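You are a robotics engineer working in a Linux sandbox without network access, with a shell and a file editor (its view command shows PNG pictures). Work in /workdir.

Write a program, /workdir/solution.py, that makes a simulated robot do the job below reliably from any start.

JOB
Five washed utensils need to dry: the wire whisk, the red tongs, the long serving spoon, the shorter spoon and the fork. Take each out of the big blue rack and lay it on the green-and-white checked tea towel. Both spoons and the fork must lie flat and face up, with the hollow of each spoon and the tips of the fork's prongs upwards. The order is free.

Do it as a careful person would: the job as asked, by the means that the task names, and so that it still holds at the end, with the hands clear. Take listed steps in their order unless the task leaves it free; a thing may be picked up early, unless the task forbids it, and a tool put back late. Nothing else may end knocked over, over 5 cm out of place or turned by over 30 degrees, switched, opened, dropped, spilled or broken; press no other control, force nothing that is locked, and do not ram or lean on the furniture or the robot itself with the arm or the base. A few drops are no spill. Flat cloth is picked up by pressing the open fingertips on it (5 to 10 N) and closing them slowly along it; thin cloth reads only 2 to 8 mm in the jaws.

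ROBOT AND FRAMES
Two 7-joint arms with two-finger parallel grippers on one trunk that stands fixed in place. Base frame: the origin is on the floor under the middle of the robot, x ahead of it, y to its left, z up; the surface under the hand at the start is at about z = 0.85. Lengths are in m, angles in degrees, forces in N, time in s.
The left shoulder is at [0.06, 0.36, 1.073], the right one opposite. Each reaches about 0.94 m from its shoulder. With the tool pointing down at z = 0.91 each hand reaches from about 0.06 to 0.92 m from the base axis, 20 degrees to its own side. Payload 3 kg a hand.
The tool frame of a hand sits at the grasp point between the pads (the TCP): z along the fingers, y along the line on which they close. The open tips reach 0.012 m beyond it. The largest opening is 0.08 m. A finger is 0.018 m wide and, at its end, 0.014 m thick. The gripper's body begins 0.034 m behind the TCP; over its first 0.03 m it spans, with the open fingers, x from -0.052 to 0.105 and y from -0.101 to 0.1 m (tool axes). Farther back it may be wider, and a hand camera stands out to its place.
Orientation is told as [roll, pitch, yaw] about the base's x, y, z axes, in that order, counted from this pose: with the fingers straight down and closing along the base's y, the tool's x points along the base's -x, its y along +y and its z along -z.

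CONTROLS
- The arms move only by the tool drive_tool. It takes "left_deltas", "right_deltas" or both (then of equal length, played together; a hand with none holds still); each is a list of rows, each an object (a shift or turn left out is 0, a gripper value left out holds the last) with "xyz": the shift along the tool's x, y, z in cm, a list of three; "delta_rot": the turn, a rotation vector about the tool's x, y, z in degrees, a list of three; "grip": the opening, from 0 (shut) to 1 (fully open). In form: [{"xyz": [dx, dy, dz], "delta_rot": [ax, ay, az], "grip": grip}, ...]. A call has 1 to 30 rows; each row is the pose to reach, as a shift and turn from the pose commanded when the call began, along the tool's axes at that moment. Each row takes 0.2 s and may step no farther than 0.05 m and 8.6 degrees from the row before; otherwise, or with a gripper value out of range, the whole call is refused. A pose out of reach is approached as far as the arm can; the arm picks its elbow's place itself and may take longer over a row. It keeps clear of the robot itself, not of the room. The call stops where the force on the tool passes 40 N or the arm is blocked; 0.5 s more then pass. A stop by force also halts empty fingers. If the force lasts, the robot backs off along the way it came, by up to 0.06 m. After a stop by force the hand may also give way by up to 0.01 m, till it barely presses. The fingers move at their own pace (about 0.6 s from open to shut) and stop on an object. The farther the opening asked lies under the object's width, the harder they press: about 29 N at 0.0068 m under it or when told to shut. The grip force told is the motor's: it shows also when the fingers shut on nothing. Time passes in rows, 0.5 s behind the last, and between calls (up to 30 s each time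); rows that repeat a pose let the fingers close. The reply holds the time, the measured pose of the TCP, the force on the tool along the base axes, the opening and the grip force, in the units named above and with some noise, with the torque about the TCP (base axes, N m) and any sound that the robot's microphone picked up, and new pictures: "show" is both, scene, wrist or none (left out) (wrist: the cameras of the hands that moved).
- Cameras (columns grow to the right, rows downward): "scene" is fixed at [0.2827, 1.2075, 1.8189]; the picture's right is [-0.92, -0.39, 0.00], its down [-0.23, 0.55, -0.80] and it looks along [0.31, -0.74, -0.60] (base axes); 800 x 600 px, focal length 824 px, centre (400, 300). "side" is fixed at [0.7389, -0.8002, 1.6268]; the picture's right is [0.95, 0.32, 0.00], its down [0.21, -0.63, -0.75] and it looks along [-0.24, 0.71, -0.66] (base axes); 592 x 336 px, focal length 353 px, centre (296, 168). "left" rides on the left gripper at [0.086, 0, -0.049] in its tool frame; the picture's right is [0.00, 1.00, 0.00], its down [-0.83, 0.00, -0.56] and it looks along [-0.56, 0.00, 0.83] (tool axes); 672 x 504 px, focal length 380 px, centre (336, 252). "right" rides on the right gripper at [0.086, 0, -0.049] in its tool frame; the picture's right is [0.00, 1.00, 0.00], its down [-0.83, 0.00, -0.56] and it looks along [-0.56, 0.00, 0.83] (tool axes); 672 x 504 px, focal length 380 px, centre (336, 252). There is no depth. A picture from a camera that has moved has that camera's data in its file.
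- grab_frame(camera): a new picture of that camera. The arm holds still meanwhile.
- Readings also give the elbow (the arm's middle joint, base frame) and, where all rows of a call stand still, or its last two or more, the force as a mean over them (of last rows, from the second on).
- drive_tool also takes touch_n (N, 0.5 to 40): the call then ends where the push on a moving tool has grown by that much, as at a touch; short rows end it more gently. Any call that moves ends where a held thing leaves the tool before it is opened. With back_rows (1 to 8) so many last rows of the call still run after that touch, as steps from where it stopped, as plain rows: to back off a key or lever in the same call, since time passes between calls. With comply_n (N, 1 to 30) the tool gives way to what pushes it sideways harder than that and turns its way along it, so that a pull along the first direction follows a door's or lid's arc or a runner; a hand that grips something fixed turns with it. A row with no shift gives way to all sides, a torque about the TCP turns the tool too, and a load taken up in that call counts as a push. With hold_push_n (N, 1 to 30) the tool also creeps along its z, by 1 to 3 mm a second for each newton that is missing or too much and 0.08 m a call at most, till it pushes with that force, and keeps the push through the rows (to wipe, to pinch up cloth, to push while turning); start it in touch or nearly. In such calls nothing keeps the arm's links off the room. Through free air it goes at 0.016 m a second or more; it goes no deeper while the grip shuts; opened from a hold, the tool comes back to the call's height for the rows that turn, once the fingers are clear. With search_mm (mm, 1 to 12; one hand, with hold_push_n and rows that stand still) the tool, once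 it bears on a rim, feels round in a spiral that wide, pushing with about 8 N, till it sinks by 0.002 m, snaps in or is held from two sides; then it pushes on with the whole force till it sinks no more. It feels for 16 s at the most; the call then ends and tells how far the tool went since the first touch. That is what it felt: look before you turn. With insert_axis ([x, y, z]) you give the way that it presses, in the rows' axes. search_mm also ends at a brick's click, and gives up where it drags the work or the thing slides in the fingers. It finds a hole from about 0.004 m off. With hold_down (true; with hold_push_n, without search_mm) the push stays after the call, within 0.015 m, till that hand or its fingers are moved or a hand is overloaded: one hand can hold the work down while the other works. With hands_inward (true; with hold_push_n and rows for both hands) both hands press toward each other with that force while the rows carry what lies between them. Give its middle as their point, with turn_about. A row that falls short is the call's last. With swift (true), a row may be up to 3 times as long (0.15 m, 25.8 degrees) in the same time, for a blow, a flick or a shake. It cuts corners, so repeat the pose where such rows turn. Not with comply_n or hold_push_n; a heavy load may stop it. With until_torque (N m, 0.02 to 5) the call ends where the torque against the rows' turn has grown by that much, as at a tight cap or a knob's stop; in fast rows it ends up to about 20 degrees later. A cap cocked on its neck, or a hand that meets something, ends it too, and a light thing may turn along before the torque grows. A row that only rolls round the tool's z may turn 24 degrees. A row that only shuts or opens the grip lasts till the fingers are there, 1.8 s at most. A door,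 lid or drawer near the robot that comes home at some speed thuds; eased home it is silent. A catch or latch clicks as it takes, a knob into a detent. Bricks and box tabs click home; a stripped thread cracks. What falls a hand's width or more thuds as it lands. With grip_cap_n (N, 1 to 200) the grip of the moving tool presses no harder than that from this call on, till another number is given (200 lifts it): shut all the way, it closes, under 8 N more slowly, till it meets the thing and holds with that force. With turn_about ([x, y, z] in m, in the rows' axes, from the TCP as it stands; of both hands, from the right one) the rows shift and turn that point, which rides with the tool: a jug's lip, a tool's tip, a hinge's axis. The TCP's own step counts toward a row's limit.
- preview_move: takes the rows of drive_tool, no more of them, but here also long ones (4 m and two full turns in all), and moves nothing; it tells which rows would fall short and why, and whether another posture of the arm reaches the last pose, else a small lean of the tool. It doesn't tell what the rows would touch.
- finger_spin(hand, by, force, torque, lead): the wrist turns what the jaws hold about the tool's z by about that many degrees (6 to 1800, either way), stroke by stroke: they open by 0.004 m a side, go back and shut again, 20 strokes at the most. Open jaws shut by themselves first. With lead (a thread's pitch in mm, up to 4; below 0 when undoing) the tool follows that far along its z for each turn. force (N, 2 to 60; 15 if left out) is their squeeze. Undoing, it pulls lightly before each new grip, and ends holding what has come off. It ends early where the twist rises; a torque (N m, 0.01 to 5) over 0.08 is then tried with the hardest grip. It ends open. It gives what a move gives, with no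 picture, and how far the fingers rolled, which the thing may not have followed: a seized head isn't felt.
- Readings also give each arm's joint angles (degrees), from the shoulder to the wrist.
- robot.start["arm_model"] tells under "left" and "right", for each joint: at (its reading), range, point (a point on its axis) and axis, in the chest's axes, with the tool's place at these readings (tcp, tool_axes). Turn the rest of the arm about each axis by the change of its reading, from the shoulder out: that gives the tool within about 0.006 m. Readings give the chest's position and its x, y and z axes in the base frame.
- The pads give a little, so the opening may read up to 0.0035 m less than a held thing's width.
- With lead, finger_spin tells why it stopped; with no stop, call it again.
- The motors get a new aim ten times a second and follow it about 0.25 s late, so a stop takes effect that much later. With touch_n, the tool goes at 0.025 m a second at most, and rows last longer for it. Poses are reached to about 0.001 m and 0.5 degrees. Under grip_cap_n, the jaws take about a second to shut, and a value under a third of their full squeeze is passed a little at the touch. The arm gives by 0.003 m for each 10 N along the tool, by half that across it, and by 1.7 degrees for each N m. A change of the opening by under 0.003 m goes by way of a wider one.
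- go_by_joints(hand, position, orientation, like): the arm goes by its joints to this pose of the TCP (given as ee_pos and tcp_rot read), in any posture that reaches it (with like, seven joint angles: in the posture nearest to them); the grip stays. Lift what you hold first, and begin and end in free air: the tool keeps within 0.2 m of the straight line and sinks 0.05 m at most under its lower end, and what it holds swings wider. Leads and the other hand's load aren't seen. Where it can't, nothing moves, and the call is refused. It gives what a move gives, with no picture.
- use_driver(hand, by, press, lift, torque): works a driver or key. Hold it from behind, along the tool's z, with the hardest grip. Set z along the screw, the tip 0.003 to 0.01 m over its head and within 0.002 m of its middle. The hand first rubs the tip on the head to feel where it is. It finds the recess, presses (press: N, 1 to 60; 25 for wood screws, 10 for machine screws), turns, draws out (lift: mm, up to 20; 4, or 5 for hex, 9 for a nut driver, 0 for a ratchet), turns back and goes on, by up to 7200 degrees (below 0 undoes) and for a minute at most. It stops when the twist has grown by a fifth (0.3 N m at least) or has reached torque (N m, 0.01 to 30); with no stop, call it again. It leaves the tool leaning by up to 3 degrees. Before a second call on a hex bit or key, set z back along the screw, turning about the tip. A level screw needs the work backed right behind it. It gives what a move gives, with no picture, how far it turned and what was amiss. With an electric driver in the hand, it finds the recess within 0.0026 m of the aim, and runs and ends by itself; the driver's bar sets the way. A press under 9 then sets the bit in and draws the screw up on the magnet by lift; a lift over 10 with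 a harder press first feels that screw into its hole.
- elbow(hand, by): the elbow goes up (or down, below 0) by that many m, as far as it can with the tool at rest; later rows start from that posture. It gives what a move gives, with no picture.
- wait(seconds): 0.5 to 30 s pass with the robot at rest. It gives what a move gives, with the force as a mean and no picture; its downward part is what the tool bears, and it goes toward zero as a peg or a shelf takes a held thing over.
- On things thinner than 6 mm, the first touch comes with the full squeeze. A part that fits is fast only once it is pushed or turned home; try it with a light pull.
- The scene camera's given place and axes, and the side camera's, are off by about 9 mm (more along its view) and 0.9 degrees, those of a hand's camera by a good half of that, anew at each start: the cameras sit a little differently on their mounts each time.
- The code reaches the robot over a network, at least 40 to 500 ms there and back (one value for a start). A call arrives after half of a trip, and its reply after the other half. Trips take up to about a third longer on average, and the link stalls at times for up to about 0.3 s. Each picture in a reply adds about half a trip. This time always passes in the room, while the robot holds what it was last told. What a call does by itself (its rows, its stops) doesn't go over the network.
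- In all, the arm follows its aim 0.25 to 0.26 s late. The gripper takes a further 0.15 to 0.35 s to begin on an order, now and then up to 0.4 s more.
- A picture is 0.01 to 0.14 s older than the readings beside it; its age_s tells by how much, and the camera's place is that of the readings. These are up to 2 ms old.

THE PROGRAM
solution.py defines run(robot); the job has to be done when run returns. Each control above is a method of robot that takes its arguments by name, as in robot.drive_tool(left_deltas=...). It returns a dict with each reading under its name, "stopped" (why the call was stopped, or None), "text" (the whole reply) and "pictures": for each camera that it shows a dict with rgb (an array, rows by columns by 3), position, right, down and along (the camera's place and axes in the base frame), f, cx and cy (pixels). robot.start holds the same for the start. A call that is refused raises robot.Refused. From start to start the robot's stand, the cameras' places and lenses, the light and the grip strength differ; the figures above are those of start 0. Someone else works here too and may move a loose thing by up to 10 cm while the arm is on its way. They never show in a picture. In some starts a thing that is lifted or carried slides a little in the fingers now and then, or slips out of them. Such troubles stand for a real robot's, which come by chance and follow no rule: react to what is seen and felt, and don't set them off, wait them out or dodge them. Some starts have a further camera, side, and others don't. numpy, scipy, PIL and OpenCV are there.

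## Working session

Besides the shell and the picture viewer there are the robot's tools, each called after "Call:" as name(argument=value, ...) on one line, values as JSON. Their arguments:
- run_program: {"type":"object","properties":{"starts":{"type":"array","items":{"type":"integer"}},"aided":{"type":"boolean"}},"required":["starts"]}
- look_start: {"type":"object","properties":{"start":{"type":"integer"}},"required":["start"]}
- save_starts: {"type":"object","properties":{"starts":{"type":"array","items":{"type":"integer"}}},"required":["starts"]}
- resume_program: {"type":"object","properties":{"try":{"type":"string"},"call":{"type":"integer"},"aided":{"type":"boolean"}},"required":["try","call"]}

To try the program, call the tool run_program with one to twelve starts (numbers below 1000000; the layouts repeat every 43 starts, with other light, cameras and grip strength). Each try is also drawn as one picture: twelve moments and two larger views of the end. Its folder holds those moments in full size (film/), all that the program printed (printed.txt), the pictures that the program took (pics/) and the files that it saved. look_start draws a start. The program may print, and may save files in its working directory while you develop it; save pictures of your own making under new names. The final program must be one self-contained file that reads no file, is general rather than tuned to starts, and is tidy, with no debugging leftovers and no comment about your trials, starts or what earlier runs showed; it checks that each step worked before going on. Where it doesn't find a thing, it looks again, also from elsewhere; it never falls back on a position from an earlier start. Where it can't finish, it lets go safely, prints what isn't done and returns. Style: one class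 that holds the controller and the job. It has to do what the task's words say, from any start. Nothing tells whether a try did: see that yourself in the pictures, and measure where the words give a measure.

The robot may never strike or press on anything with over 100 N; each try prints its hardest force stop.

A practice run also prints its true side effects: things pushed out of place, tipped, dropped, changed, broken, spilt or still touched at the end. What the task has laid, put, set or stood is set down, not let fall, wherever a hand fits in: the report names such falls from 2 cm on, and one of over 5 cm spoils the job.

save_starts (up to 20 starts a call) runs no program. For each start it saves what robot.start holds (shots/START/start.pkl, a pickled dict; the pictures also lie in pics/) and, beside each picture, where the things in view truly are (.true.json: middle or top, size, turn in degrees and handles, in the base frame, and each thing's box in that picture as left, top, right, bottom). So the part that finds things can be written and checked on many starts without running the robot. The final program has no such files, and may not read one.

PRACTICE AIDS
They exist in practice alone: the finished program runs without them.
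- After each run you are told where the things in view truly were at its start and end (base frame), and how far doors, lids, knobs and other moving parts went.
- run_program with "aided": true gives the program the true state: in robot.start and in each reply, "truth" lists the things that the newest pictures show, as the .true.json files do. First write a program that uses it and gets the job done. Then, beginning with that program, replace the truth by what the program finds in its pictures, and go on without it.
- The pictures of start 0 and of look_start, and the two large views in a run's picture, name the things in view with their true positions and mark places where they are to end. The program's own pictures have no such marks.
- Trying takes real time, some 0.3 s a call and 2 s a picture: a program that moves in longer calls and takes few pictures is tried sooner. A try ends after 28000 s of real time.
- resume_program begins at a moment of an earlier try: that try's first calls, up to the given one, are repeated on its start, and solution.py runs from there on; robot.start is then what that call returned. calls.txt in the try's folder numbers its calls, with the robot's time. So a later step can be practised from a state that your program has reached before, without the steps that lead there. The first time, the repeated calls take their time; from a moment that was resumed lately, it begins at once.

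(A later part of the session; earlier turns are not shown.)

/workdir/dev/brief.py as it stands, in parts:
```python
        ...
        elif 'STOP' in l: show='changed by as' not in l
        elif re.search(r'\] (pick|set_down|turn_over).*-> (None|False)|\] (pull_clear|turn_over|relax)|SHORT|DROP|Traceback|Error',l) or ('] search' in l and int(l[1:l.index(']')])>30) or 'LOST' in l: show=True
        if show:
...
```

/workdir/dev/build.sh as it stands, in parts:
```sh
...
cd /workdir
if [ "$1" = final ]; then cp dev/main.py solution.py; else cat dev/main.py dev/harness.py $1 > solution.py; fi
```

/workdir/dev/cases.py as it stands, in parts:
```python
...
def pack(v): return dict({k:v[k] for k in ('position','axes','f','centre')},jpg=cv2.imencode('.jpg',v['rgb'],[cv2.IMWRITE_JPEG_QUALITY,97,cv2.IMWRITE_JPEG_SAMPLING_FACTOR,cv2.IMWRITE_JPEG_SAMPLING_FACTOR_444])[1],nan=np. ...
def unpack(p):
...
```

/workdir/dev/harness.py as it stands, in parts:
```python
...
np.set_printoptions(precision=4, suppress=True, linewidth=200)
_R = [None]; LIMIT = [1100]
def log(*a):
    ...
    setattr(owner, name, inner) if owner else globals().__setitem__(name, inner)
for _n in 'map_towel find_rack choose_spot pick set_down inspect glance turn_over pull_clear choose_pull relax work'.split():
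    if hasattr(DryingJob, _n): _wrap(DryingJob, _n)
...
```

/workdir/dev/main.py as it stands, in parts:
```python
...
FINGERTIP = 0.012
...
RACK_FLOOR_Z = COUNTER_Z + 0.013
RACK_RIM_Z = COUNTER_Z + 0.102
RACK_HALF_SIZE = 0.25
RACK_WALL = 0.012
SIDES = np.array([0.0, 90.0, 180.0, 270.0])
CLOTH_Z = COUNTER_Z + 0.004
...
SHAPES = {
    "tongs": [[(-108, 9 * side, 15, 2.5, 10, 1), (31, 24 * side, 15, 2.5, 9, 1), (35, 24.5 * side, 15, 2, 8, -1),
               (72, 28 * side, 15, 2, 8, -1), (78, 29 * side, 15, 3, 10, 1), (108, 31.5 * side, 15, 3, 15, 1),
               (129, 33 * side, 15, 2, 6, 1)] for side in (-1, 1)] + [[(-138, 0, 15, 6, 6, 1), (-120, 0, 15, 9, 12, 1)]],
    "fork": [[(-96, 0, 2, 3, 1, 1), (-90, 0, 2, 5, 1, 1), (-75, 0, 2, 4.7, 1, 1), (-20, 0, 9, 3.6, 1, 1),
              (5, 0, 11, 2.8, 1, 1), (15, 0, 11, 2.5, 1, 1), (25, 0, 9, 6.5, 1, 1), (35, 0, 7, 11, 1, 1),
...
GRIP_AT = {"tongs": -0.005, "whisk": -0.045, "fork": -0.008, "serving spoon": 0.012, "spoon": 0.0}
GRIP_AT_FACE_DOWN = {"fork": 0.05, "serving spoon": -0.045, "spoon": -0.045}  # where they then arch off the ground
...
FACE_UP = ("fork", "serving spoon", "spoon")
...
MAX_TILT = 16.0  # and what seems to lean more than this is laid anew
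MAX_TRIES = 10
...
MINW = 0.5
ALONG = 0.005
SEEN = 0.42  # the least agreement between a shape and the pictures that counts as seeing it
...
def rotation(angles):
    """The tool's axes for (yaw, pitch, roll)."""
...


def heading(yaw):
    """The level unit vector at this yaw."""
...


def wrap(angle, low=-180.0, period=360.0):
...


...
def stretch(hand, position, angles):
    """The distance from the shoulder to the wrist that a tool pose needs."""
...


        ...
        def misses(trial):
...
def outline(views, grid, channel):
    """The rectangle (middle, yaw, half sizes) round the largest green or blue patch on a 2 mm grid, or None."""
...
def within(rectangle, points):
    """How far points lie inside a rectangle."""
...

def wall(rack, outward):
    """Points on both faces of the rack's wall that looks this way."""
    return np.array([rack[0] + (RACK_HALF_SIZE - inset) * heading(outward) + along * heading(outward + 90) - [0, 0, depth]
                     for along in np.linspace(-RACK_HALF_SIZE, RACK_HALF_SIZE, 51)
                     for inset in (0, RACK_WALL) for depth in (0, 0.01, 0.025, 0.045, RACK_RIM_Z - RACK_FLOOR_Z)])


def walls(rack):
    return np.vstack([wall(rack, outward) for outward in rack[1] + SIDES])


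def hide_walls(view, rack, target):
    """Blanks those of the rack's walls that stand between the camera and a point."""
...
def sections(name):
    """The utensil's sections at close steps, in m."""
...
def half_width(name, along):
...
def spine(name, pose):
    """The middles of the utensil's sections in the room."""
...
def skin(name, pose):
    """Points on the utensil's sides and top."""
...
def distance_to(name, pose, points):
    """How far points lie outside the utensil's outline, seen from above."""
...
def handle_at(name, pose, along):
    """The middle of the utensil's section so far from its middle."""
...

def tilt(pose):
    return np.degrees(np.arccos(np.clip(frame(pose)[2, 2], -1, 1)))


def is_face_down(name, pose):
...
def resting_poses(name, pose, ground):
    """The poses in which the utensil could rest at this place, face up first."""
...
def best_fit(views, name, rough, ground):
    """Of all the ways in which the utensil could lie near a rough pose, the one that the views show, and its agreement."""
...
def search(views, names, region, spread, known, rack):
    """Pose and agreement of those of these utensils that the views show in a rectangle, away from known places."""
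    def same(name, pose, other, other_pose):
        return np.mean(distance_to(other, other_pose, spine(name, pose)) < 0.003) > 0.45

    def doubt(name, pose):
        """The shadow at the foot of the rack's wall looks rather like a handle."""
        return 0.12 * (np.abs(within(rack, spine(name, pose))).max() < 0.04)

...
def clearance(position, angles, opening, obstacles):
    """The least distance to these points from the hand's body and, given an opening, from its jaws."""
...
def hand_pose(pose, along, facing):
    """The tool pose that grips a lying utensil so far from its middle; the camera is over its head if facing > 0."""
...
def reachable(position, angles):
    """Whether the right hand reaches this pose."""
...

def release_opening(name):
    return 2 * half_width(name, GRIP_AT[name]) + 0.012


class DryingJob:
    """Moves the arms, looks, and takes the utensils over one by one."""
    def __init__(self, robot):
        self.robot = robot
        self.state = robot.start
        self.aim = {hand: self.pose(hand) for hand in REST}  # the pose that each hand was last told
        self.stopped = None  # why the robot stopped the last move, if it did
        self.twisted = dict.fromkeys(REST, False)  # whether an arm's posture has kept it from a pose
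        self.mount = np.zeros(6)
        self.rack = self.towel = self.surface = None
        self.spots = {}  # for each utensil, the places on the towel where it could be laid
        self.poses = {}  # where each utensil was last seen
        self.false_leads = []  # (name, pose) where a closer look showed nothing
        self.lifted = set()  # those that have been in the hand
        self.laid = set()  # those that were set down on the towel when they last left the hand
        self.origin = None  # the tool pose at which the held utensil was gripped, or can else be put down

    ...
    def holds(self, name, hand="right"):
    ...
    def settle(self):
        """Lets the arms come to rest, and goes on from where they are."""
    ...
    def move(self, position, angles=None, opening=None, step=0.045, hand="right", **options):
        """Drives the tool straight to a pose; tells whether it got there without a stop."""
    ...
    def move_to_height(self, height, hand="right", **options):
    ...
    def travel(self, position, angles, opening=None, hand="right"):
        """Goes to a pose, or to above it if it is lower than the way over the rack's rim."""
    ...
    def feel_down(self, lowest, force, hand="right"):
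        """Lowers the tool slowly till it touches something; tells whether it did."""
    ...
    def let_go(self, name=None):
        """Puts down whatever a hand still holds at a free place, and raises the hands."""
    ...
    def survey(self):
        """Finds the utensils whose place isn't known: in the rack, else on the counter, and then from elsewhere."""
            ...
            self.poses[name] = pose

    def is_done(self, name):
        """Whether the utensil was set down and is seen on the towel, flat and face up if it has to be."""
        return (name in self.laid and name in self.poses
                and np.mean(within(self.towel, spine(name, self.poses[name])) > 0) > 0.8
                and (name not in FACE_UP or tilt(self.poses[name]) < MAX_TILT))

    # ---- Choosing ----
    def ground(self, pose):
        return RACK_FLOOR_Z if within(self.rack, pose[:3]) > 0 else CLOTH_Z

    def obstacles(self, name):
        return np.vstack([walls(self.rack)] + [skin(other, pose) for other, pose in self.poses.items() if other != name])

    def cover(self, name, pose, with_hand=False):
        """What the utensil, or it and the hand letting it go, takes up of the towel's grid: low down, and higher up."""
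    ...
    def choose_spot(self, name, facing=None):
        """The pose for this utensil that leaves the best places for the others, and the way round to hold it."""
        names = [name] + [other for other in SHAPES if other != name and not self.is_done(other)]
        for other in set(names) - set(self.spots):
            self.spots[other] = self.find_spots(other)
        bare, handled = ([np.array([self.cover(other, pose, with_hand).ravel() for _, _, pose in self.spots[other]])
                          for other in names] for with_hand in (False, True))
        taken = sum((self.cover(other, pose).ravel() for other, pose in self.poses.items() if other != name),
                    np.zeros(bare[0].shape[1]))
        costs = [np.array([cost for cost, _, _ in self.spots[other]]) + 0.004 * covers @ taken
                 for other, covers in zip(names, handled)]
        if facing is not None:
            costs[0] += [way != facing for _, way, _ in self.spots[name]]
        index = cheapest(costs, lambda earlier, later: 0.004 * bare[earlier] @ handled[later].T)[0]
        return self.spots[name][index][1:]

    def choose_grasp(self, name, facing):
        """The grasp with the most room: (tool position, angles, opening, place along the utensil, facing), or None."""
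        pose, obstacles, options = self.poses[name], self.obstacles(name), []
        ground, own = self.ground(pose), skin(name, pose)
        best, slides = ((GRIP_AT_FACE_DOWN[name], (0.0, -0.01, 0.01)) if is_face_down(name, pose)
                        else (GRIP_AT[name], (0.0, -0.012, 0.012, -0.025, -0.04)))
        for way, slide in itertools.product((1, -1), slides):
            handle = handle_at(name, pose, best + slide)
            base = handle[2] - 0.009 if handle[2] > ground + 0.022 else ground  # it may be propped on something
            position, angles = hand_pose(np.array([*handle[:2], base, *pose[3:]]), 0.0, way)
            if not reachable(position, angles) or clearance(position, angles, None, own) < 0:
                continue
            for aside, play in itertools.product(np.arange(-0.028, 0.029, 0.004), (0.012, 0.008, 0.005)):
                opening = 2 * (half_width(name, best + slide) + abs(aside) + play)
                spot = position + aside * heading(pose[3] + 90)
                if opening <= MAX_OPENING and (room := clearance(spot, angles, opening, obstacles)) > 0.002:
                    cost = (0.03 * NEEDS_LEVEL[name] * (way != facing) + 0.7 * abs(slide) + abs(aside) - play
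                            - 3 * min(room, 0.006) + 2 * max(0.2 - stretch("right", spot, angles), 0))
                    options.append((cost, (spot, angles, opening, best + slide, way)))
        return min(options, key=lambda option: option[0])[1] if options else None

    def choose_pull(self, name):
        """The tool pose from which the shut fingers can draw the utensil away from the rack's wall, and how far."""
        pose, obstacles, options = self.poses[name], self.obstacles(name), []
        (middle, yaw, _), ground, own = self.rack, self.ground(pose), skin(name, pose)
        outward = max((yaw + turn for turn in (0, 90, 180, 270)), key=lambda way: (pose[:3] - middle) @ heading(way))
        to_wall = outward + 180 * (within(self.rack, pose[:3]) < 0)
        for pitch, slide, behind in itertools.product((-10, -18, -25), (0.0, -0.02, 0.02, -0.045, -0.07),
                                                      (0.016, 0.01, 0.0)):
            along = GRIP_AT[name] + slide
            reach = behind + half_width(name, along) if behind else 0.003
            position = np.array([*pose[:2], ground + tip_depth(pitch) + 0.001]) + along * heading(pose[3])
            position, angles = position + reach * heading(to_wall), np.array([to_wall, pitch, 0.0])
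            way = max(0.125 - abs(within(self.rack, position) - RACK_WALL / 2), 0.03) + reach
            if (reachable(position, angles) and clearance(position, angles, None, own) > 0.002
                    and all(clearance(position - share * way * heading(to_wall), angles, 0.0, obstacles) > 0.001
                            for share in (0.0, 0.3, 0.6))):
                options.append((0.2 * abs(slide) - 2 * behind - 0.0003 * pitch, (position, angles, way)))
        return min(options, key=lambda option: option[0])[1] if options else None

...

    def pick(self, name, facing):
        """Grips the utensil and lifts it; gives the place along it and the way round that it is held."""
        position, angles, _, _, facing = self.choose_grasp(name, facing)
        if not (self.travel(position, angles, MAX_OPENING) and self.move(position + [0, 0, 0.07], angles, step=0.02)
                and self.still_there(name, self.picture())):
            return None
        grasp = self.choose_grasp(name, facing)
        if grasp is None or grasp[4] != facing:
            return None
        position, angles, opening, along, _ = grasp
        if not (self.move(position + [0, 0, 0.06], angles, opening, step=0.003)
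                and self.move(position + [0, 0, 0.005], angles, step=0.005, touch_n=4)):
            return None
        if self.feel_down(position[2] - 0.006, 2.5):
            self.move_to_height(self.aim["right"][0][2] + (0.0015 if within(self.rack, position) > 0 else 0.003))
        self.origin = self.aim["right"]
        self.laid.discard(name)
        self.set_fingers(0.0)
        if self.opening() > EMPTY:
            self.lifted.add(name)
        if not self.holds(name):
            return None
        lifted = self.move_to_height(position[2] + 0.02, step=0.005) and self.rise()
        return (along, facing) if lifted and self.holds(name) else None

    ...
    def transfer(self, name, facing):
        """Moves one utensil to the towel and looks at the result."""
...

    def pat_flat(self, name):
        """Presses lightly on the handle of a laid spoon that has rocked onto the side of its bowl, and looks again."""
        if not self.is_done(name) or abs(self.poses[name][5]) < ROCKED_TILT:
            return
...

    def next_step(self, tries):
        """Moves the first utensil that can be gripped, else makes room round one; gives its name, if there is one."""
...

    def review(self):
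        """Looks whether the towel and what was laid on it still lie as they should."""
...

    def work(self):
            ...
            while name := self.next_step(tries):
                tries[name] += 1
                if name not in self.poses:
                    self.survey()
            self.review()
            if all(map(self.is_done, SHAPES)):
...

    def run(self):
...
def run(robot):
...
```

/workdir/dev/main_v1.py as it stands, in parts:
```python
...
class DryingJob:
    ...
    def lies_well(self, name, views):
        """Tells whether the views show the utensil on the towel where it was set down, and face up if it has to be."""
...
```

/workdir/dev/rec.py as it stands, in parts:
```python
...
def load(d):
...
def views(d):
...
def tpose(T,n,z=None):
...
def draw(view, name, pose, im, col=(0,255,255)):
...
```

```bash
cd /workdir; sed -i 's/^ALONG = 0.005/ALONG = 0.009/' dev/main.py; cat > dev/t28.py <<'E'
# overlay of cached inspect cases: t28.py run:call ...
import sys,glob; sys.path.insert(0,'dev')
from cases import *
rows=[]
for a in sys.argv[1:]:
    d,k=a.split(':'); c=[c for c in pickle.load(open(f'/tmp/cases/{d}.pkl','rb')) if c['call']==int(k)][0]
    name,before=c['name'],c['before']; vs=[unpack(v) for v in c['views']]
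    for v in vs[1:]: hide_walls(v,c['rack'],spine(name,before)[-20])
    p,s=main.best_fit(vs,name,before,RACK_FLOOR_Z if within(c['rack'],before[:3])>0 else CLOTH_Z); print(a,name,p.round(3).tolist(),round(float(s),2),c['T']['centre'],c['T']['tilt']); row=[]
    for v in vs:
        im=v['rgb'][:,:,::-1].copy(); im[np.isnan(v['colour'][...,0])]//=3; draw(v,name,p,im); row.append(cv2.resize(im,(448,336),interpolation=cv2.INTER_AREA))
    rows.append(np.hstack(row))
cv2.imwrite('dev/v.png',np.vstack(rows))
E
python3 dev/t28.py 019_start34:209 019_start34:317 015_start18:388 017_start22:139
```

```text
019_start34:209 serving spoon [0.431, -0.131, 0.873, -0.319, -3.669, 174.101] 0.54 [0.429, -0.134, 0.864] 172
019_start34:317 serving spoon [0.599, -0.184, 0.845, 174.257, -0.718, -1.414] 0.54 [0.429, -0.134, 0.864] 172
015_start18:388 spoon [0.533, 0.048, 0.847, 186.034, 2.531, -6.174] 0.7 [0.572, 0.018, 0.864] 174
017_start22:139 fork [0.416, -0.248, 0.848, 355.982, 1.923, -41.7] 0.54 [0.621, -0.533, 0.872] 99
```

View /workdir/dev/v.png

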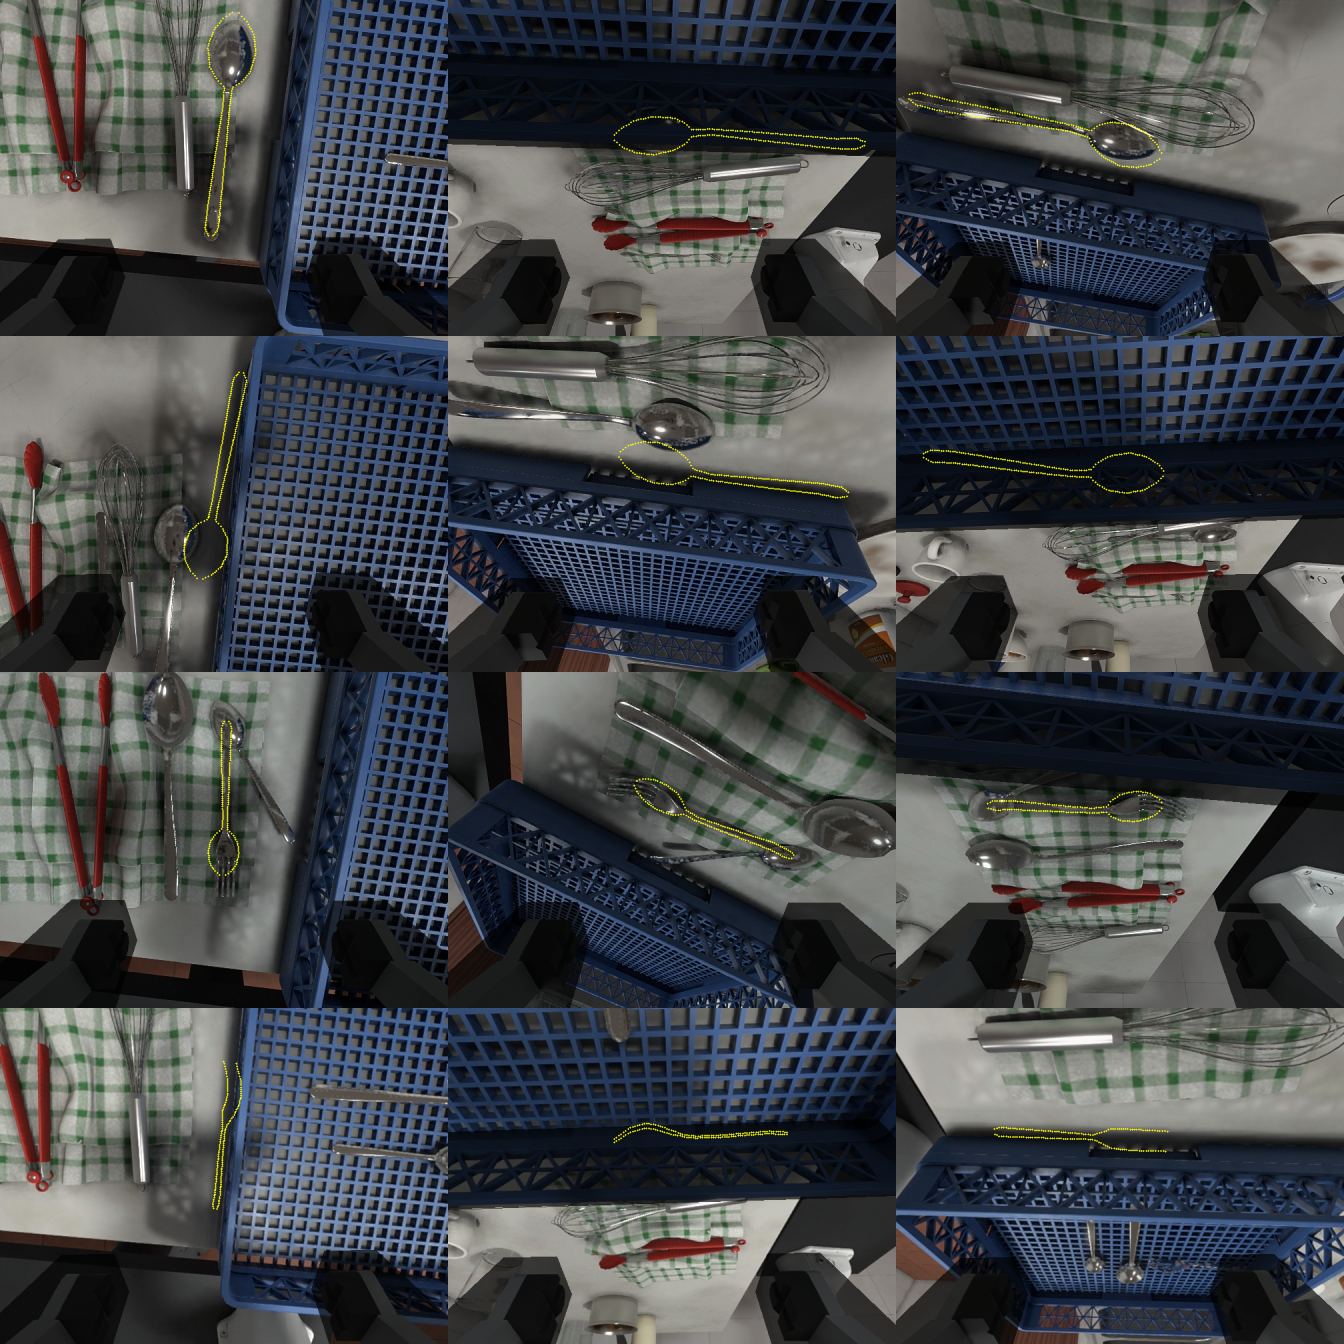

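```bash
cd /workdir; cat > dev/cases2.py <<'E'
# cache of recorded searches (one missing utensil each)
import sys,glob,os; sys.path.insert(0,'dev')
from cases import *
for d in sys.argv[1:]:
    if not os.path.exists(d+'/rec.pkl'): continue
    V,info=views(d); N=pickle.load(open(d+'/notes.pkl','rb')); out=[]; seen=set(); rack=info['rack']
    if rack is None: continue
    for call,kind,_,found in N:
        if kind!='search' or call<32: continue
        vs=[v for v in V if v['call']<call][-2:]; T=vs[-1]['truth']
        if any(n not in T for n in SHAPES): continue
        in_rack=within(rack,vs[0]['position'])>0.03 and within(rack,vs[1]['position'])>0.03
        if in_rack: vs=vs[::-1]
        for name in SHAPES:
            t=T[name]; c=np.array(t['centre']); home=abs(wrap(t['yaw']+90))<3 and t['tilt']<3
            laid=[n for n in N if n[0]<call and n[1] in('glance','inspect') and name in n[3] and np.linalg.norm(n[3][name][:2]-c[:2])<0.02 and within(rack,c)<0 and t['tilt']<20]
            if home or laid: continue
            key=(name,*np.round(c[:2]/0.02).astype(int),in_rack,round(np.degrees(np.arctan2(*vs[0]['axes'][0][:2]))/60))
            if key in seen: continue
            seen.add(key); out.append(dict(run=d[5:],call=call,name=name,T=T,in_rack=in_rack,rack=rack,towel=info['towel'],views=[pack(v) for v in vs]))
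    os.makedirs('/tmp/cases2',exist_ok=True); pickle.dump(out,open('/tmp/cases2/'+d[5:]+'.pkl','wb')); print(d[5:],len(out),end='; ')
E
export OMP_NUM_THREADS=1; (python3 dev/cases2.py runs/014* runs/015* runs/017* > /tmp/a.txt & python3 dev/cases2.py runs/019* > /tmp/b.txt; wait); cat /tmp/a.txt /tmp/b.txt
cat > dev/t29.py <<'E'
# search benchmark
import sys,glob,time; sys.path.insert(0,'dev')
from cases import *
cv2.setNumThreads(1)
C=[c for f in sorted(glob.glob('/tmp/cases2/*.pkl')) for c in pickle.load(open(f,'rb'))]
G={}; g0=main.guesses
for arg in sys.argv[1:]:
    vars(main).update(eval(arg)); main.SEEN=0.2; hit=[]; miss=[]; false=[]; t0=time.process_time()
    for c in C:
        name,T,rack,towel=c['name'],c['T'],c['rack'],c['towel']; vs=[unpack(v) for v in c['views']]
        region,spread=((np.array([*rack[0][:2],RACK_FLOOR_Z]),rack[1],rack[2]-RACK_WALL),(0.008,0.002,0.001,2,0.5,0)) if c['in_rack'] else ((*towel[:2],towel[2]+0.08),(0.008,0.003,0.004,2,2,5))
        r=main.search(vs,[name],region,spread,[(n,tpose(T,n)) for n in SHAPES if n!=name],rack).get(name,(np.zeros(6),0))
        centre=np.array(T[name]['centre']); here=(within(rack,centre)>0)==c['in_rack']; ok=np.linalg.norm(r[0][:2]-centre[:2])<0.03
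        (hit if ok else miss if here else false).append((round(float(r[1]),2),f"{c['run'][1:3]}_{c['run'][9:]}:{c['call']}{name[:2]}{'I' if c['in_rack'] else 'O'}t{T[name]['tilt']}"))
    f=lambda L:' '.join(f'{t}={s}' for s,t in L)
    print(arg,len(hit),'hit, quartiles',np.percentile([s for s,_ in hit],[10,25,50,75]).round(2),f(sorted(hit)[:8]),f'{time.process_time()-t0:.0f}s'); print('  missed',f(miss)); print('  ',len(false),'false',f(sorted(false)[::-1][:10]),flush=True)
E
(timeout 560 python3 dev/t29.py "dict(BARE=0,MINW=0)" > /tmp/a.txt & timeout 560 python3 dev/t29.py "dict(BARE=0.6,MINW=0.5)" > /tmp/b.txt; wait); cat /tmp/a.txt /tmp/b.txt
```

```text
014_start13 15; 014_start16 16; 014_start17 8; 014_start3 24; 015_start18 13; 015_start19 12; 017_start20 5; 017_start21 6; 017_start22 6; 019_start27 3; 019_start28 0; 019_start29 0; 019_start30 1; 019_start31 4; 019_start32 1; 019_start33 2; 019_start34 5; 019_start35 7; 
Still running in the background as job /tmp/bash_jobs.1000/816ab2bb7816 (pid 2042).
```

```bash
cd /workdir; python3 - <<'E'
s=open('dev/main.py').read()
def rep(a,b,n=1):
    global s
    assert s.count(a)==n,(a,s.count(a)); s=s.replace(a,b)
def swap(a,b,new):
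    global s
    i=s.index(a); j=s.index(b,i); s=s[:i]+new+s[j:]

swap('def wall(rack, outward):','def walls(rack):','''def wall(rack, outward):
    """Points on both faces of the rack's wall that looks this way."""
    places = itertools.product((RACK_HALF_SIZE, RACK_HALF_SIZE - RACK_WALL), np.linspace(-1, 1, 51) * RACK_HALF_SIZE,
                               (0, -0.012, -0.025, -0.045, RACK_FLOOR_Z - RACK_RIM_Z))
    return rack[0] + np.array(list(places)) @ np.array([heading(outward), heading(outward + 90), [0, 0, 1]])


''')
rep('''def tilt(pose):''','''def overlap(name, pose, other, other_pose, margin=0.003):
    """The share of the utensil's length that lies over another's outline."""
    return np.mean(distance_to(other, other_pose, spine(name, pose)) < margin)


def shoved(name, pose, along, shift):
    """Where the lying utensil slides and swings to when it is shifted so far from its middle."""
    lever, inertia, side = along - GRIP_AT[name], 0.5 * sections(name)[:, 0].max() ** 2, heading(pose[3] + 90)
    give = shift @ side / (inertia + lever ** 2)
    return pose + [*give * inertia * side, np.degrees(give * lever), 0, 0]


def tilt(pose):''')
swap('    def same(name, pose, other, other_pose):','    def doubt(name, pose):','''    def same(*pair):
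        return overlap(*pair) > 0.45

''')
rep('''def release_opening(name):''','''def finger_pose(edge, yaw, pitch):
    """The tool pose that has the lower edge of the shut fingertips at this point."""
    angles = np.array([yaw, pitch, 0.0])
    return edge - rotation(angles) @ [0.009, 0, FINGERTIP], angles


def release_opening(name):''')
rep('''        self.lifted = set()''','''        self.misses = []  # where the fingers went down in vain
        self.put_back = set()  # those that were taken back into the rack to make room
        self.lifted = set()''')

swap('    def is_done(self, name):','    # ---- Choosing ----','''    def lies_well(self, name):
        """Whether the utensil is seen on the towel, flat and face up if it has to be."""
        return (name in self.poses and np.mean(within(self.towel, spine(name, self.poses[name])) > 0) > 0.8
                and (name not in FACE_UP or tilt(self.poses[name]) < MAX_TILT))

    def is_done(self, name):
        return name in self.laid and self.lies_well(name)

''')
rep('''    def obstacles(self, name):
        return np.vstack([walls(self.rack)] + [skin(other, pose) for other, pose in self.poses.items() if other != name])
''','''    def others(self, name):
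        return [(other, pose) for other, pose in self.poses.items() if other != name]

    def obstacles(self, name):
        return np.vstack([walls(self.rack)] + [skin(*other) for other in self.others(name)])

    def misses_near(self, position):
        return sum(np.linalg.norm(position - miss) < 0.008 for miss in self.misses)
''')
rep('''sum((self.cover(other, pose).ravel() for other, pose in self.poses.items() if other != name),
                    np.zeros(bare[0].shape[1]))''','''sum((self.cover(*other).ravel() for other in self.others(name)), np.zeros(bare[0].shape[1]))''')
rep('''                            - 3 * min(room, 0.006) + 2 * max(0.2 - stretch("right", spot, angles), 0))''',
'''                            - 3 * min(room, 0.006) + 2 * max(0.2 - stretch("right", spot, angles), 0)
                            + 0.012 * self.misses_near(spot))''')

swap('    def choose_pull(self, name):','    def pick(self, name, facing):','''    def freedom(self, name, pose):
        """How far the place to grip a utensil in this pose is from the rack's walls and from other utensils."""
        along = (GRIP_AT_FACE_DOWN if is_face_down(name, pose) else GRIP_AT)[name]
        grip = handle_at(name, pose, along)
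        gaps = [distance_to(*other, grip) - half_width(name, along) for other in self.others(name)]
        return min(abs(within(self.rack, grip)), 0.13) + 2 * min(gaps + [0.03])

    def shifts(self, name, along, yaw):
        """The ways that a utensil can be drawn back against `yaw` without running into anything, each with its gain."""
        start = pose = self.poses[name]

        def trouble(place):
            points = spine(name, place)
            beyond = np.sign(within(self.rack, start[:3])) * (within(self.rack, points) - RACK_WALL / 2) < 0
            astray = np.maximum(within(self.rack, points), within(self.towel, points)) < -0.07
            return np.mean(beyond | astray) + sum(overlap(name, place, *other, 0.008) for other in self.others(name))

        for way in np.arange(0.01, 0.11, 0.01):
            pose = shoved(name, pose, along, -0.01 * heading(yaw))
            if trouble(pose) > trouble(start) + 0.1:
                return
            yield way, self.freedom(name, pose) - self.freedom(name, start)

    def choose_nudge(self, name):
        """How the shut fingers can best draw a utensil into the open: (tool position, angles, way, pressing), or None."""
        pose, obstacles, options = self.poses[name], self.obstacles(name), []
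        ground, own, ends = self.ground(pose), skin(name, pose), sections(name)[:, 0]
        for yaw, along in itertools.product([*self.rack[1] + SIDES, pose[3] + 90, pose[3] - 90],
                                            np.arange(ends.min() + 0.025, ends.max() - 0.015, 0.012)):
            skew = abs(heading(yaw) @ heading(pose[3]))
            shifts = list(self.shifts(name, along, yaw)) if skew < 0.7 else []
            handle, width = handle_at(name, pose, along), half_width(name, along)
            for gap, pitch in itertools.product((0.008, 0.004, 0.001, 0.004 - 2 * width), (0, -12, -24, -33) * bool(shifts)):
                pressing = bool(gap < 0)
                edge = handle + (width * (1 + skew ** 2) + gap + 0.02 * skew * (not pressing)) * heading(yaw)
                edge[2] = handle[2] + 0.001 if pressing else max(handle[2] - 0.007, ground + 0.002)
                position, angles = finger_pose(edge, yaw, pitch)
                if (pressing and name not in FACE_UP or not reachable(position, angles)
                        or clearance(position, angles, None, own) < 0.001):
                    continue
                cost = (0.15 * abs(along - GRIP_AT[name]) - 0.0002 * pitch + (0.03 if pressing else -2 * gap)
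                        + 0.03 * (edge[2] > handle[2] - 0.005) * (not pressing) + 0.012 * self.misses_near(position))
                for way, gain in [(0.0, 0.0), *shifts[:3 if pressing else None]]:
                    if clearance(position - way * heading(yaw), angles, 0.0, obstacles) < 0.001:
                        break
                    if gain > 0.008:
                        options.append((cost - gain + 0.1 * way, (position, angles, way + max(gap, 0), pressing)))
        return min(options, key=lambda option: option[0])[1] if options else None

    def choose_blocker(self, name):
        """The nearest utensil that could be taken out of this one's way, or None."""
        gaps = {other: distance_to(other, pose, spine(name, self.poses[name])).min() for other, pose in self.others(name)}
        return next((other for other in sorted(gaps, key=gaps.get)
                     if gaps[other] < 0.08 and other not in self.put_back and self.choose_grasp(other, 1)), None)

    # ---- The job ----
    def nudge(self, name, position, angles, way, pressing):
        """Sets the shut fingers behind a utensil that has no room round it, or on it, and draws it into the open."""
        del self.poses[name]
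        self.misses.append(position)
        if not (self.travel(position, angles, 0.0) and self.move_to_height(position[2] + 0.09)):
            return
        self.settle()
        touched = (not self.move(position + [0, 0, 0.006], angles, step=0.003, touch_n=2.5)
                   or self.feel_down(position[2] - 0.008 * pressing, 2.5))
        if self.aim["right"][0][2] > position[2] + 0.008:
            return
        if touched and not pressing:
            self.move_to_height(self.aim["right"][0][2] + 0.002)
        self.move(self.aim["right"][0] - way * heading(angles[0]), step=0.004,
                  **({"hold_push_n": 3} if pressing else {"touch_n": 5}))
        self.settle()

''')
rep('''        if not (self.move(position + [0, 0, 0.06], angles, opening, step=0.003)
''','''        self.misses.append(position)
        if not (self.move(position + [0, 0, 0.06], angles, opening, step=0.003)
''')
rep('''        if not self.holds(name):
            return None
        lifted =''','''        if not self.holds(name):
            return None
        self.misses.pop()
        lifted =''')
rep('''    def pat_flat(self, name):''','''    def make_room(self, name):
        """Takes a utensil that is in another's way back to the freest place in the rack."""
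        def room(pose):
            return min([distance_to(other, place, spine(name, pose)).min() for other, place in self.others(name)] + [0.06])

        self.put_back.add(name)
        if hold := self.pick(name, 1):
            places = [np.array([*self.rack[0] + aside * heading(yaw + 90), yaw, 0, 0])
                      for aside in (0, 0.05, -0.05, 0.1, -0.1) for yaw in self.rack[1] + SIDES]
            self.origin = hand_pose(max((place for place in places if reachable(*hand_pose(place, *hold))), key=room), *hold)
        self.let_go(name)
        self.poses.pop(name, None)

    def pat_flat(self, name):''')
swap('    def next_step(self, tries):','    def review(self):','''    def advance(self, names):
        """Moves the first of these utensils that can be gripped, else makes room round one; gives its name, if any."""
        for name in names:
            if self.choose_grasp(name, 1):
                self.transfer(name, self.choose_spot(name)[0])
                return name
        for name in names:
            if nudge := self.choose_nudge(name):
                self.nudge(name, *nudge)
                return name
        for name in names:
            if self.lies_well(name):  # it has slipped onto the towel, where it can stay
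                self.laid.add(name)
            elif blocker := self.choose_blocker(name):
                self.make_room(blocker)
                return name
        return None

    def next_step(self, tries):
        """Deals with one utensil, with those that have fallen on the counter first; gives its name, if there is one."""
        waiting = sorted((name for name in SHAPES if name in self.poses and not self.is_done(name) and tries[name] < MAX_TRIES),
                         key=lambda name: tries[name] // 3)
        fallen = [name for name in waiting if within(self.rack, self.poses[name][:3]) < 0]
        return self.advance(fallen) or self.advance([name for name in waiting if name not in fallen])

''')
rep('''                tries[name] += 1
                if name not in self.poses:
                    self.survey()
''','''                tries[name] += 1
                self.survey()
''')
open('dev/main.py','w').write(s)
h=open('dev/harness.py').read()
h=h.replace('pull_clear choose_pull','nudge choose_nudge make_room').replace('LIMIT = [1100]','LIMIT = [1800]'); open('dev/harness.py','w').write(h)
b=open('dev/brief.py').read().replace('pull_clear|','nudge|make_room|'); open('dev/brief.py','w').write(b)
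E
cat dev/seq.sh; cat /tmp/a.txt /tmp/b.txt
```

```text
#!/bin/sh
# dev/seq.sh 017 [skip lines] [max chars]: compact sequence of steps per run
for d in runs/$1_*; do echo == $d; grep -E "DROP|SHORT.*end|REFUSED|Traceback|Error|\] (pick|set_down|turn_over|pull_clear|search|relax|inspect|glance)|END" $d/log.txt | sed -E 's/ +/ /g; s/\|.*//; s/[0-9.]+s$//; s/z=[0-9.]+ //; s/-> None (LOST|done|waiting)/\1/; s/serving spoon/SV/g; s/ w=0.0/ w/; s/inspect/insp/; s/set_down \((\S+) .* (right|left)\) -> (True|False).*/set \1 \2 \3/; s/[]()[]//g; s/ -> / /' | cut -c1-110 | awk "NR>${2:-7}" | tr '\n' ';' | cut -c1-${3:-2600}; echo; done
```

```bash
cd /workdir; cat /tmp/bash_jobs.1000/816ab2bb7816/stdout | tail -8; tail -3 /tmp/bash_jobs.1000/816ab2bb7816/stderr; export OMP_NUM_THREADS=1 OPENBLAS_NUM_THREADS=1; python3 - <<'E'
import sys,glob,time; sys.path.insert(0,'dev')
from cases import *
c=pickle.load(open('/tmp/cases2/019_start34.pkl','rb'))[0]; vs=[unpack(v) for v in c['views']]; rack=c['rack']
region=(np.array([*rack[0][:2],RACK_FLOOR_Z]),rack[1],rack[2]-RACK_WALL)
import cProfile,pstats
cProfile.run("main.search(vs,['serving spoon'],region,(0.008,0.002,0.001,2,0.5,0),[],rack)",'/tmp/p')
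pstats.Stats('/tmp/p').sort_stats('tottime').print_stats(7)
E
```

```text
014_start13 15; 014_start16 16; 014_start17 8; 014_start3 24; 015_start18 13; 015_start19 12; 017_start20 5; 017_start21 6; 017_start22 6; 019_start27 3; 019_start28 0; 019_start29 0; 019_start30 1; 019_start31 4; 019_start32 1; 019_start33 2; 019_start34 5; 019_start35 7; Tue Dec 22 13:17:03 2026    /tmp/p

         82755 function calls (82745 primitive calls) in 3.546 seconds

   Ordered by: internal time
   List reduced from 203 to 7 due to restriction <7>

   ncalls  tottime  percall  cumtime  percall filename:lineno(function)
     3029    0.784    0.000    0.784    0.000 {method 'reduce' of 'numpy.ufunc' objects}
      288    0.540    0.002    1.837    0.006 /workdir/dev/main.py:378(agreement)
      636    0.450    0.001    0.450    0.001 /workdir/dev/main.py:129(project)
      348    0.369    0.001    0.369    0.001 {remap}
      240    0.298    0.001    0.298    0.001 {matchTemplate}
       72    0.117    0.002    0.388    0.005 /workdir/dev/main.py:250(within)
      398    0.106    0.000    0.106    0.000 {morphologyEx}
```

```bash
cd /workdir; export OMP_NUM_THREADS=1 OPENBLAS_NUM_THREADS=1; (nohup python3 dev/t29.py "dict(BARE=0.6,MINW=0.5)" "dict(BARE=0,MINW=0)" > /tmp/b.txt 2>&1 &) ; cat > dev/t30.py <<'E'
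# nudge planner on made-up scenes
import sys,time,pickle; sys.path.insert(0,'dev')
from main import *
np.set_printoptions(precision=3,suppress=True)
class R: start={h+k:v for h in('left','right') for k,v in (('_ee_pos',[0.5,0,1.2]),('_tcp_rot',[0,0,0]))}
def job(cx,cy,poses):
    j=DryingJob(R); j.rack=(np.array([cx,cy,RACK_RIM_Z]),0.0,np.full(2,0.25)); j.towel=(np.array([cx-0.016,cy+0.5,CLOTH_Z]),6.5,np.array([0.1375,0.1875]))
    for n,(x,y,yaw,k) in poses.items():
        p=np.array([cx+x,cy+y,0,yaw,0,0]); j.poses[n]=resting_poses(n,p,j.ground(p))[k]
    return j
def show(label,j,n):
    t=time.process_time(); g=j.choose_grasp(n,1); u=None if g else j.choose_nudge(n); p=j.poses[n]
    print(label,n,'GRASP' if g else 'none; blocker '+str(j.choose_blocker(n)) if u is None else f"along {(u[0]-p[:3])@heading(p[3]):.3f} z {u[0][2]:.3f} yaw {u[1][0]:.0f} pitch {u[1][1]:.0f} way {u[2]:.3f} press {u[3]}",f'{time.process_time()-t:.1f}s')
for cx,cy in ((0.49,-0.45),(0.54,-0.3)):
    for d in (0.07,0.034,0.027): show(f'far wall {d}',job(cx,cy,{'whisk':(0.238-d,0.03,-90,0)}),'whisk')
    for d in (0.06,0.035,0.024,0.013): show(f'near wall {d}',job(cx,cy,{'fork':(-0.238+d,0.0,-90,0)}),'fork')
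    show('corner',job(cx,cy,{'fork':(-0.238+0.03,-0.13,-90,0)}),'fork')
    show('wall',job(cx,cy,{'spoon':(0,0.238-0.02,0,0)}),'spoon'); show('wall',job(cx,cy,{'tongs':(0,0.238-0.036,0,0)}),'tongs')
    show('wall down',job(cx,cy,{'serving spoon':(0,0.238-0.03,0,1)}),'serving spoon')
    show('35',job(cx,cy,{'whisk':(-0.048,0.364,147.5,0),'tongs':(-0.02,0.525,6,0)}),'whisk')
    show('34',job(cx,cy,{'serving spoon':(-0.06,0.317,0,1),'whisk':(-0.004,0.372,5,0),'tongs':(-0.02,0.525,6,0)}),'serving spoon')
    show('34 free',job(cx,cy,{'serving spoon':(-0.06,0.317,0,1),'tongs':(-0.02,0.525,6,0)}),'serving spoon')
    show('foot',job(cx,cy,{'spoon':(-0.02,0.273,0,0),'tongs':(-0.02,0.525,6,0)}),'spoon')
    show('pair',job(cx,cy,{'spoon':(0,0,0,0),'fork':(0.03,0.018,180,0)}),'spoon')
    show('pair',job(cx,cy,{'spoon':(0,0,0,0),'fork':(0.03,0.018,180,0)}),'fork')
E
python3 dev/t30.py
```

```text
far wall 0.07 whisk along -0.049 z 0.885 yaw 0 pitch -12 way 0.058 press False 1.6s
far wall 0.034 whisk along -0.025 z 0.888 yaw 0 pitch -33 way 0.104 press False 0.9s
far wall 0.027 whisk along -0.013 z 0.888 yaw 0 pitch -33 way 0.101 press False 0.7s
near wall 0.06 fork along -0.011 z 0.879 yaw 180 pitch -12 way 0.068 press False 1.3s
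near wall 0.035 fork along -0.011 z 0.881 yaw 180 pitch -33 way 0.098 press False 0.8s
near wall 0.024 fork along -0.011 z 0.881 yaw 180 pitch -33 way 0.101 press False 0.7s
near wall 0.013 fork along 0.049 z 0.882 yaw 180 pitch -33 way 0.030 press True 0.6s
corner fork along -0.071 z 0.880 yaw 180 pitch -33 way 0.104 press False 0.5s
wall spoon along 0.002 z 0.893 yaw 90 pitch -33 way 0.030 press True 0.6s
wall tongs along -0.089 z 0.886 yaw 90 pitch -33 way 0.101 press False 0.6s
wall down serving spoon along 0.024 z 0.880 yaw 90 pitch -33 way 0.108 press False 1.0s
35 whisk along -0.013 z 0.878 yaw 238 pitch -12 way 0.078 press False 1.5s
34 serving spoon none; blocker whisk 0.9s
34 free serving spoon none; blocker None 0.7s
foot spoon none; blocker None 0.6s
pair spoon along 0.015 z 0.887 yaw 90 pitch -24 way 0.034 press False 0.7s
pair fork along 0.013 z 0.890 yaw 270 pitch -24 way 0.030 press True 0.5s
far wall 0.07 whisk along -0.049 z 0.885 yaw 0 pitch -12 way 0.058 press False 1.6s
far wall 0.034 whisk along -0.025 z 0.888 yaw 0 pitch -33 way 0.104 press False 0.9s
far wall 0.027 whisk along -0.013 z 0.888 yaw 0 pitch -33 way 0.101 press False 0.7s
near wall 0.06 fork along -0.011 z 0.879 yaw 180 pitch -12 way 0.068 press False 1.4s
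near wall 0.035 fork along -0.011 z 0.881 yaw 180 pitch -33 way 0.098 press False 0.9s
near wall 0.024 fork along -0.011 z 0.881 yaw 180 pitch -33 way 0.101 press False 0.7s
near wall 0.013 fork along 0.049 z 0.882 yaw 180 pitch -33 way 0.030 press True 0.6s
corner fork along 0.000 z 0.882 yaw 180 pitch -33 way 0.108 press False 0.7s
wall spoon along 0.002 z 0.893 yaw 90 pitch -33 way 0.030 press True 0.5s
wall tongs along -0.089 z 0.886 yaw 90 pitch -33 way 0.101 press False 0.5s
wall down serving spoon along 0.024 z 0.880 yaw 90 pitch -33 way 0.108 press False 0.8s
35 whisk along -0.013 z 0.878 yaw 238 pitch -12 way 0.078 press False 1.5s
34 serving spoon none; blocker whisk 0.9s
34 free serving spoon none; blocker None 0.7s
foot spoon none; blocker None 0.5s
pair spoon along 0.015 z 0.887 yaw 90 pitch -24 way 0.034 press False 0.7s
pair fork along 0.013 z 0.890 yaw 270 pitch -24 way 0.030 press True 0.5s/workdir/dev/main.py:316: RuntimeWarning: Mean of empty slice.
  return spine(name, pose)[np.abs(sections(name)[:, 0] - along) < 0.002].mean(axis=0)
numpy/_core/_methods.py:136: RuntimeWarning: invalid value encountered in divide
  ret = um.true_divide(
```

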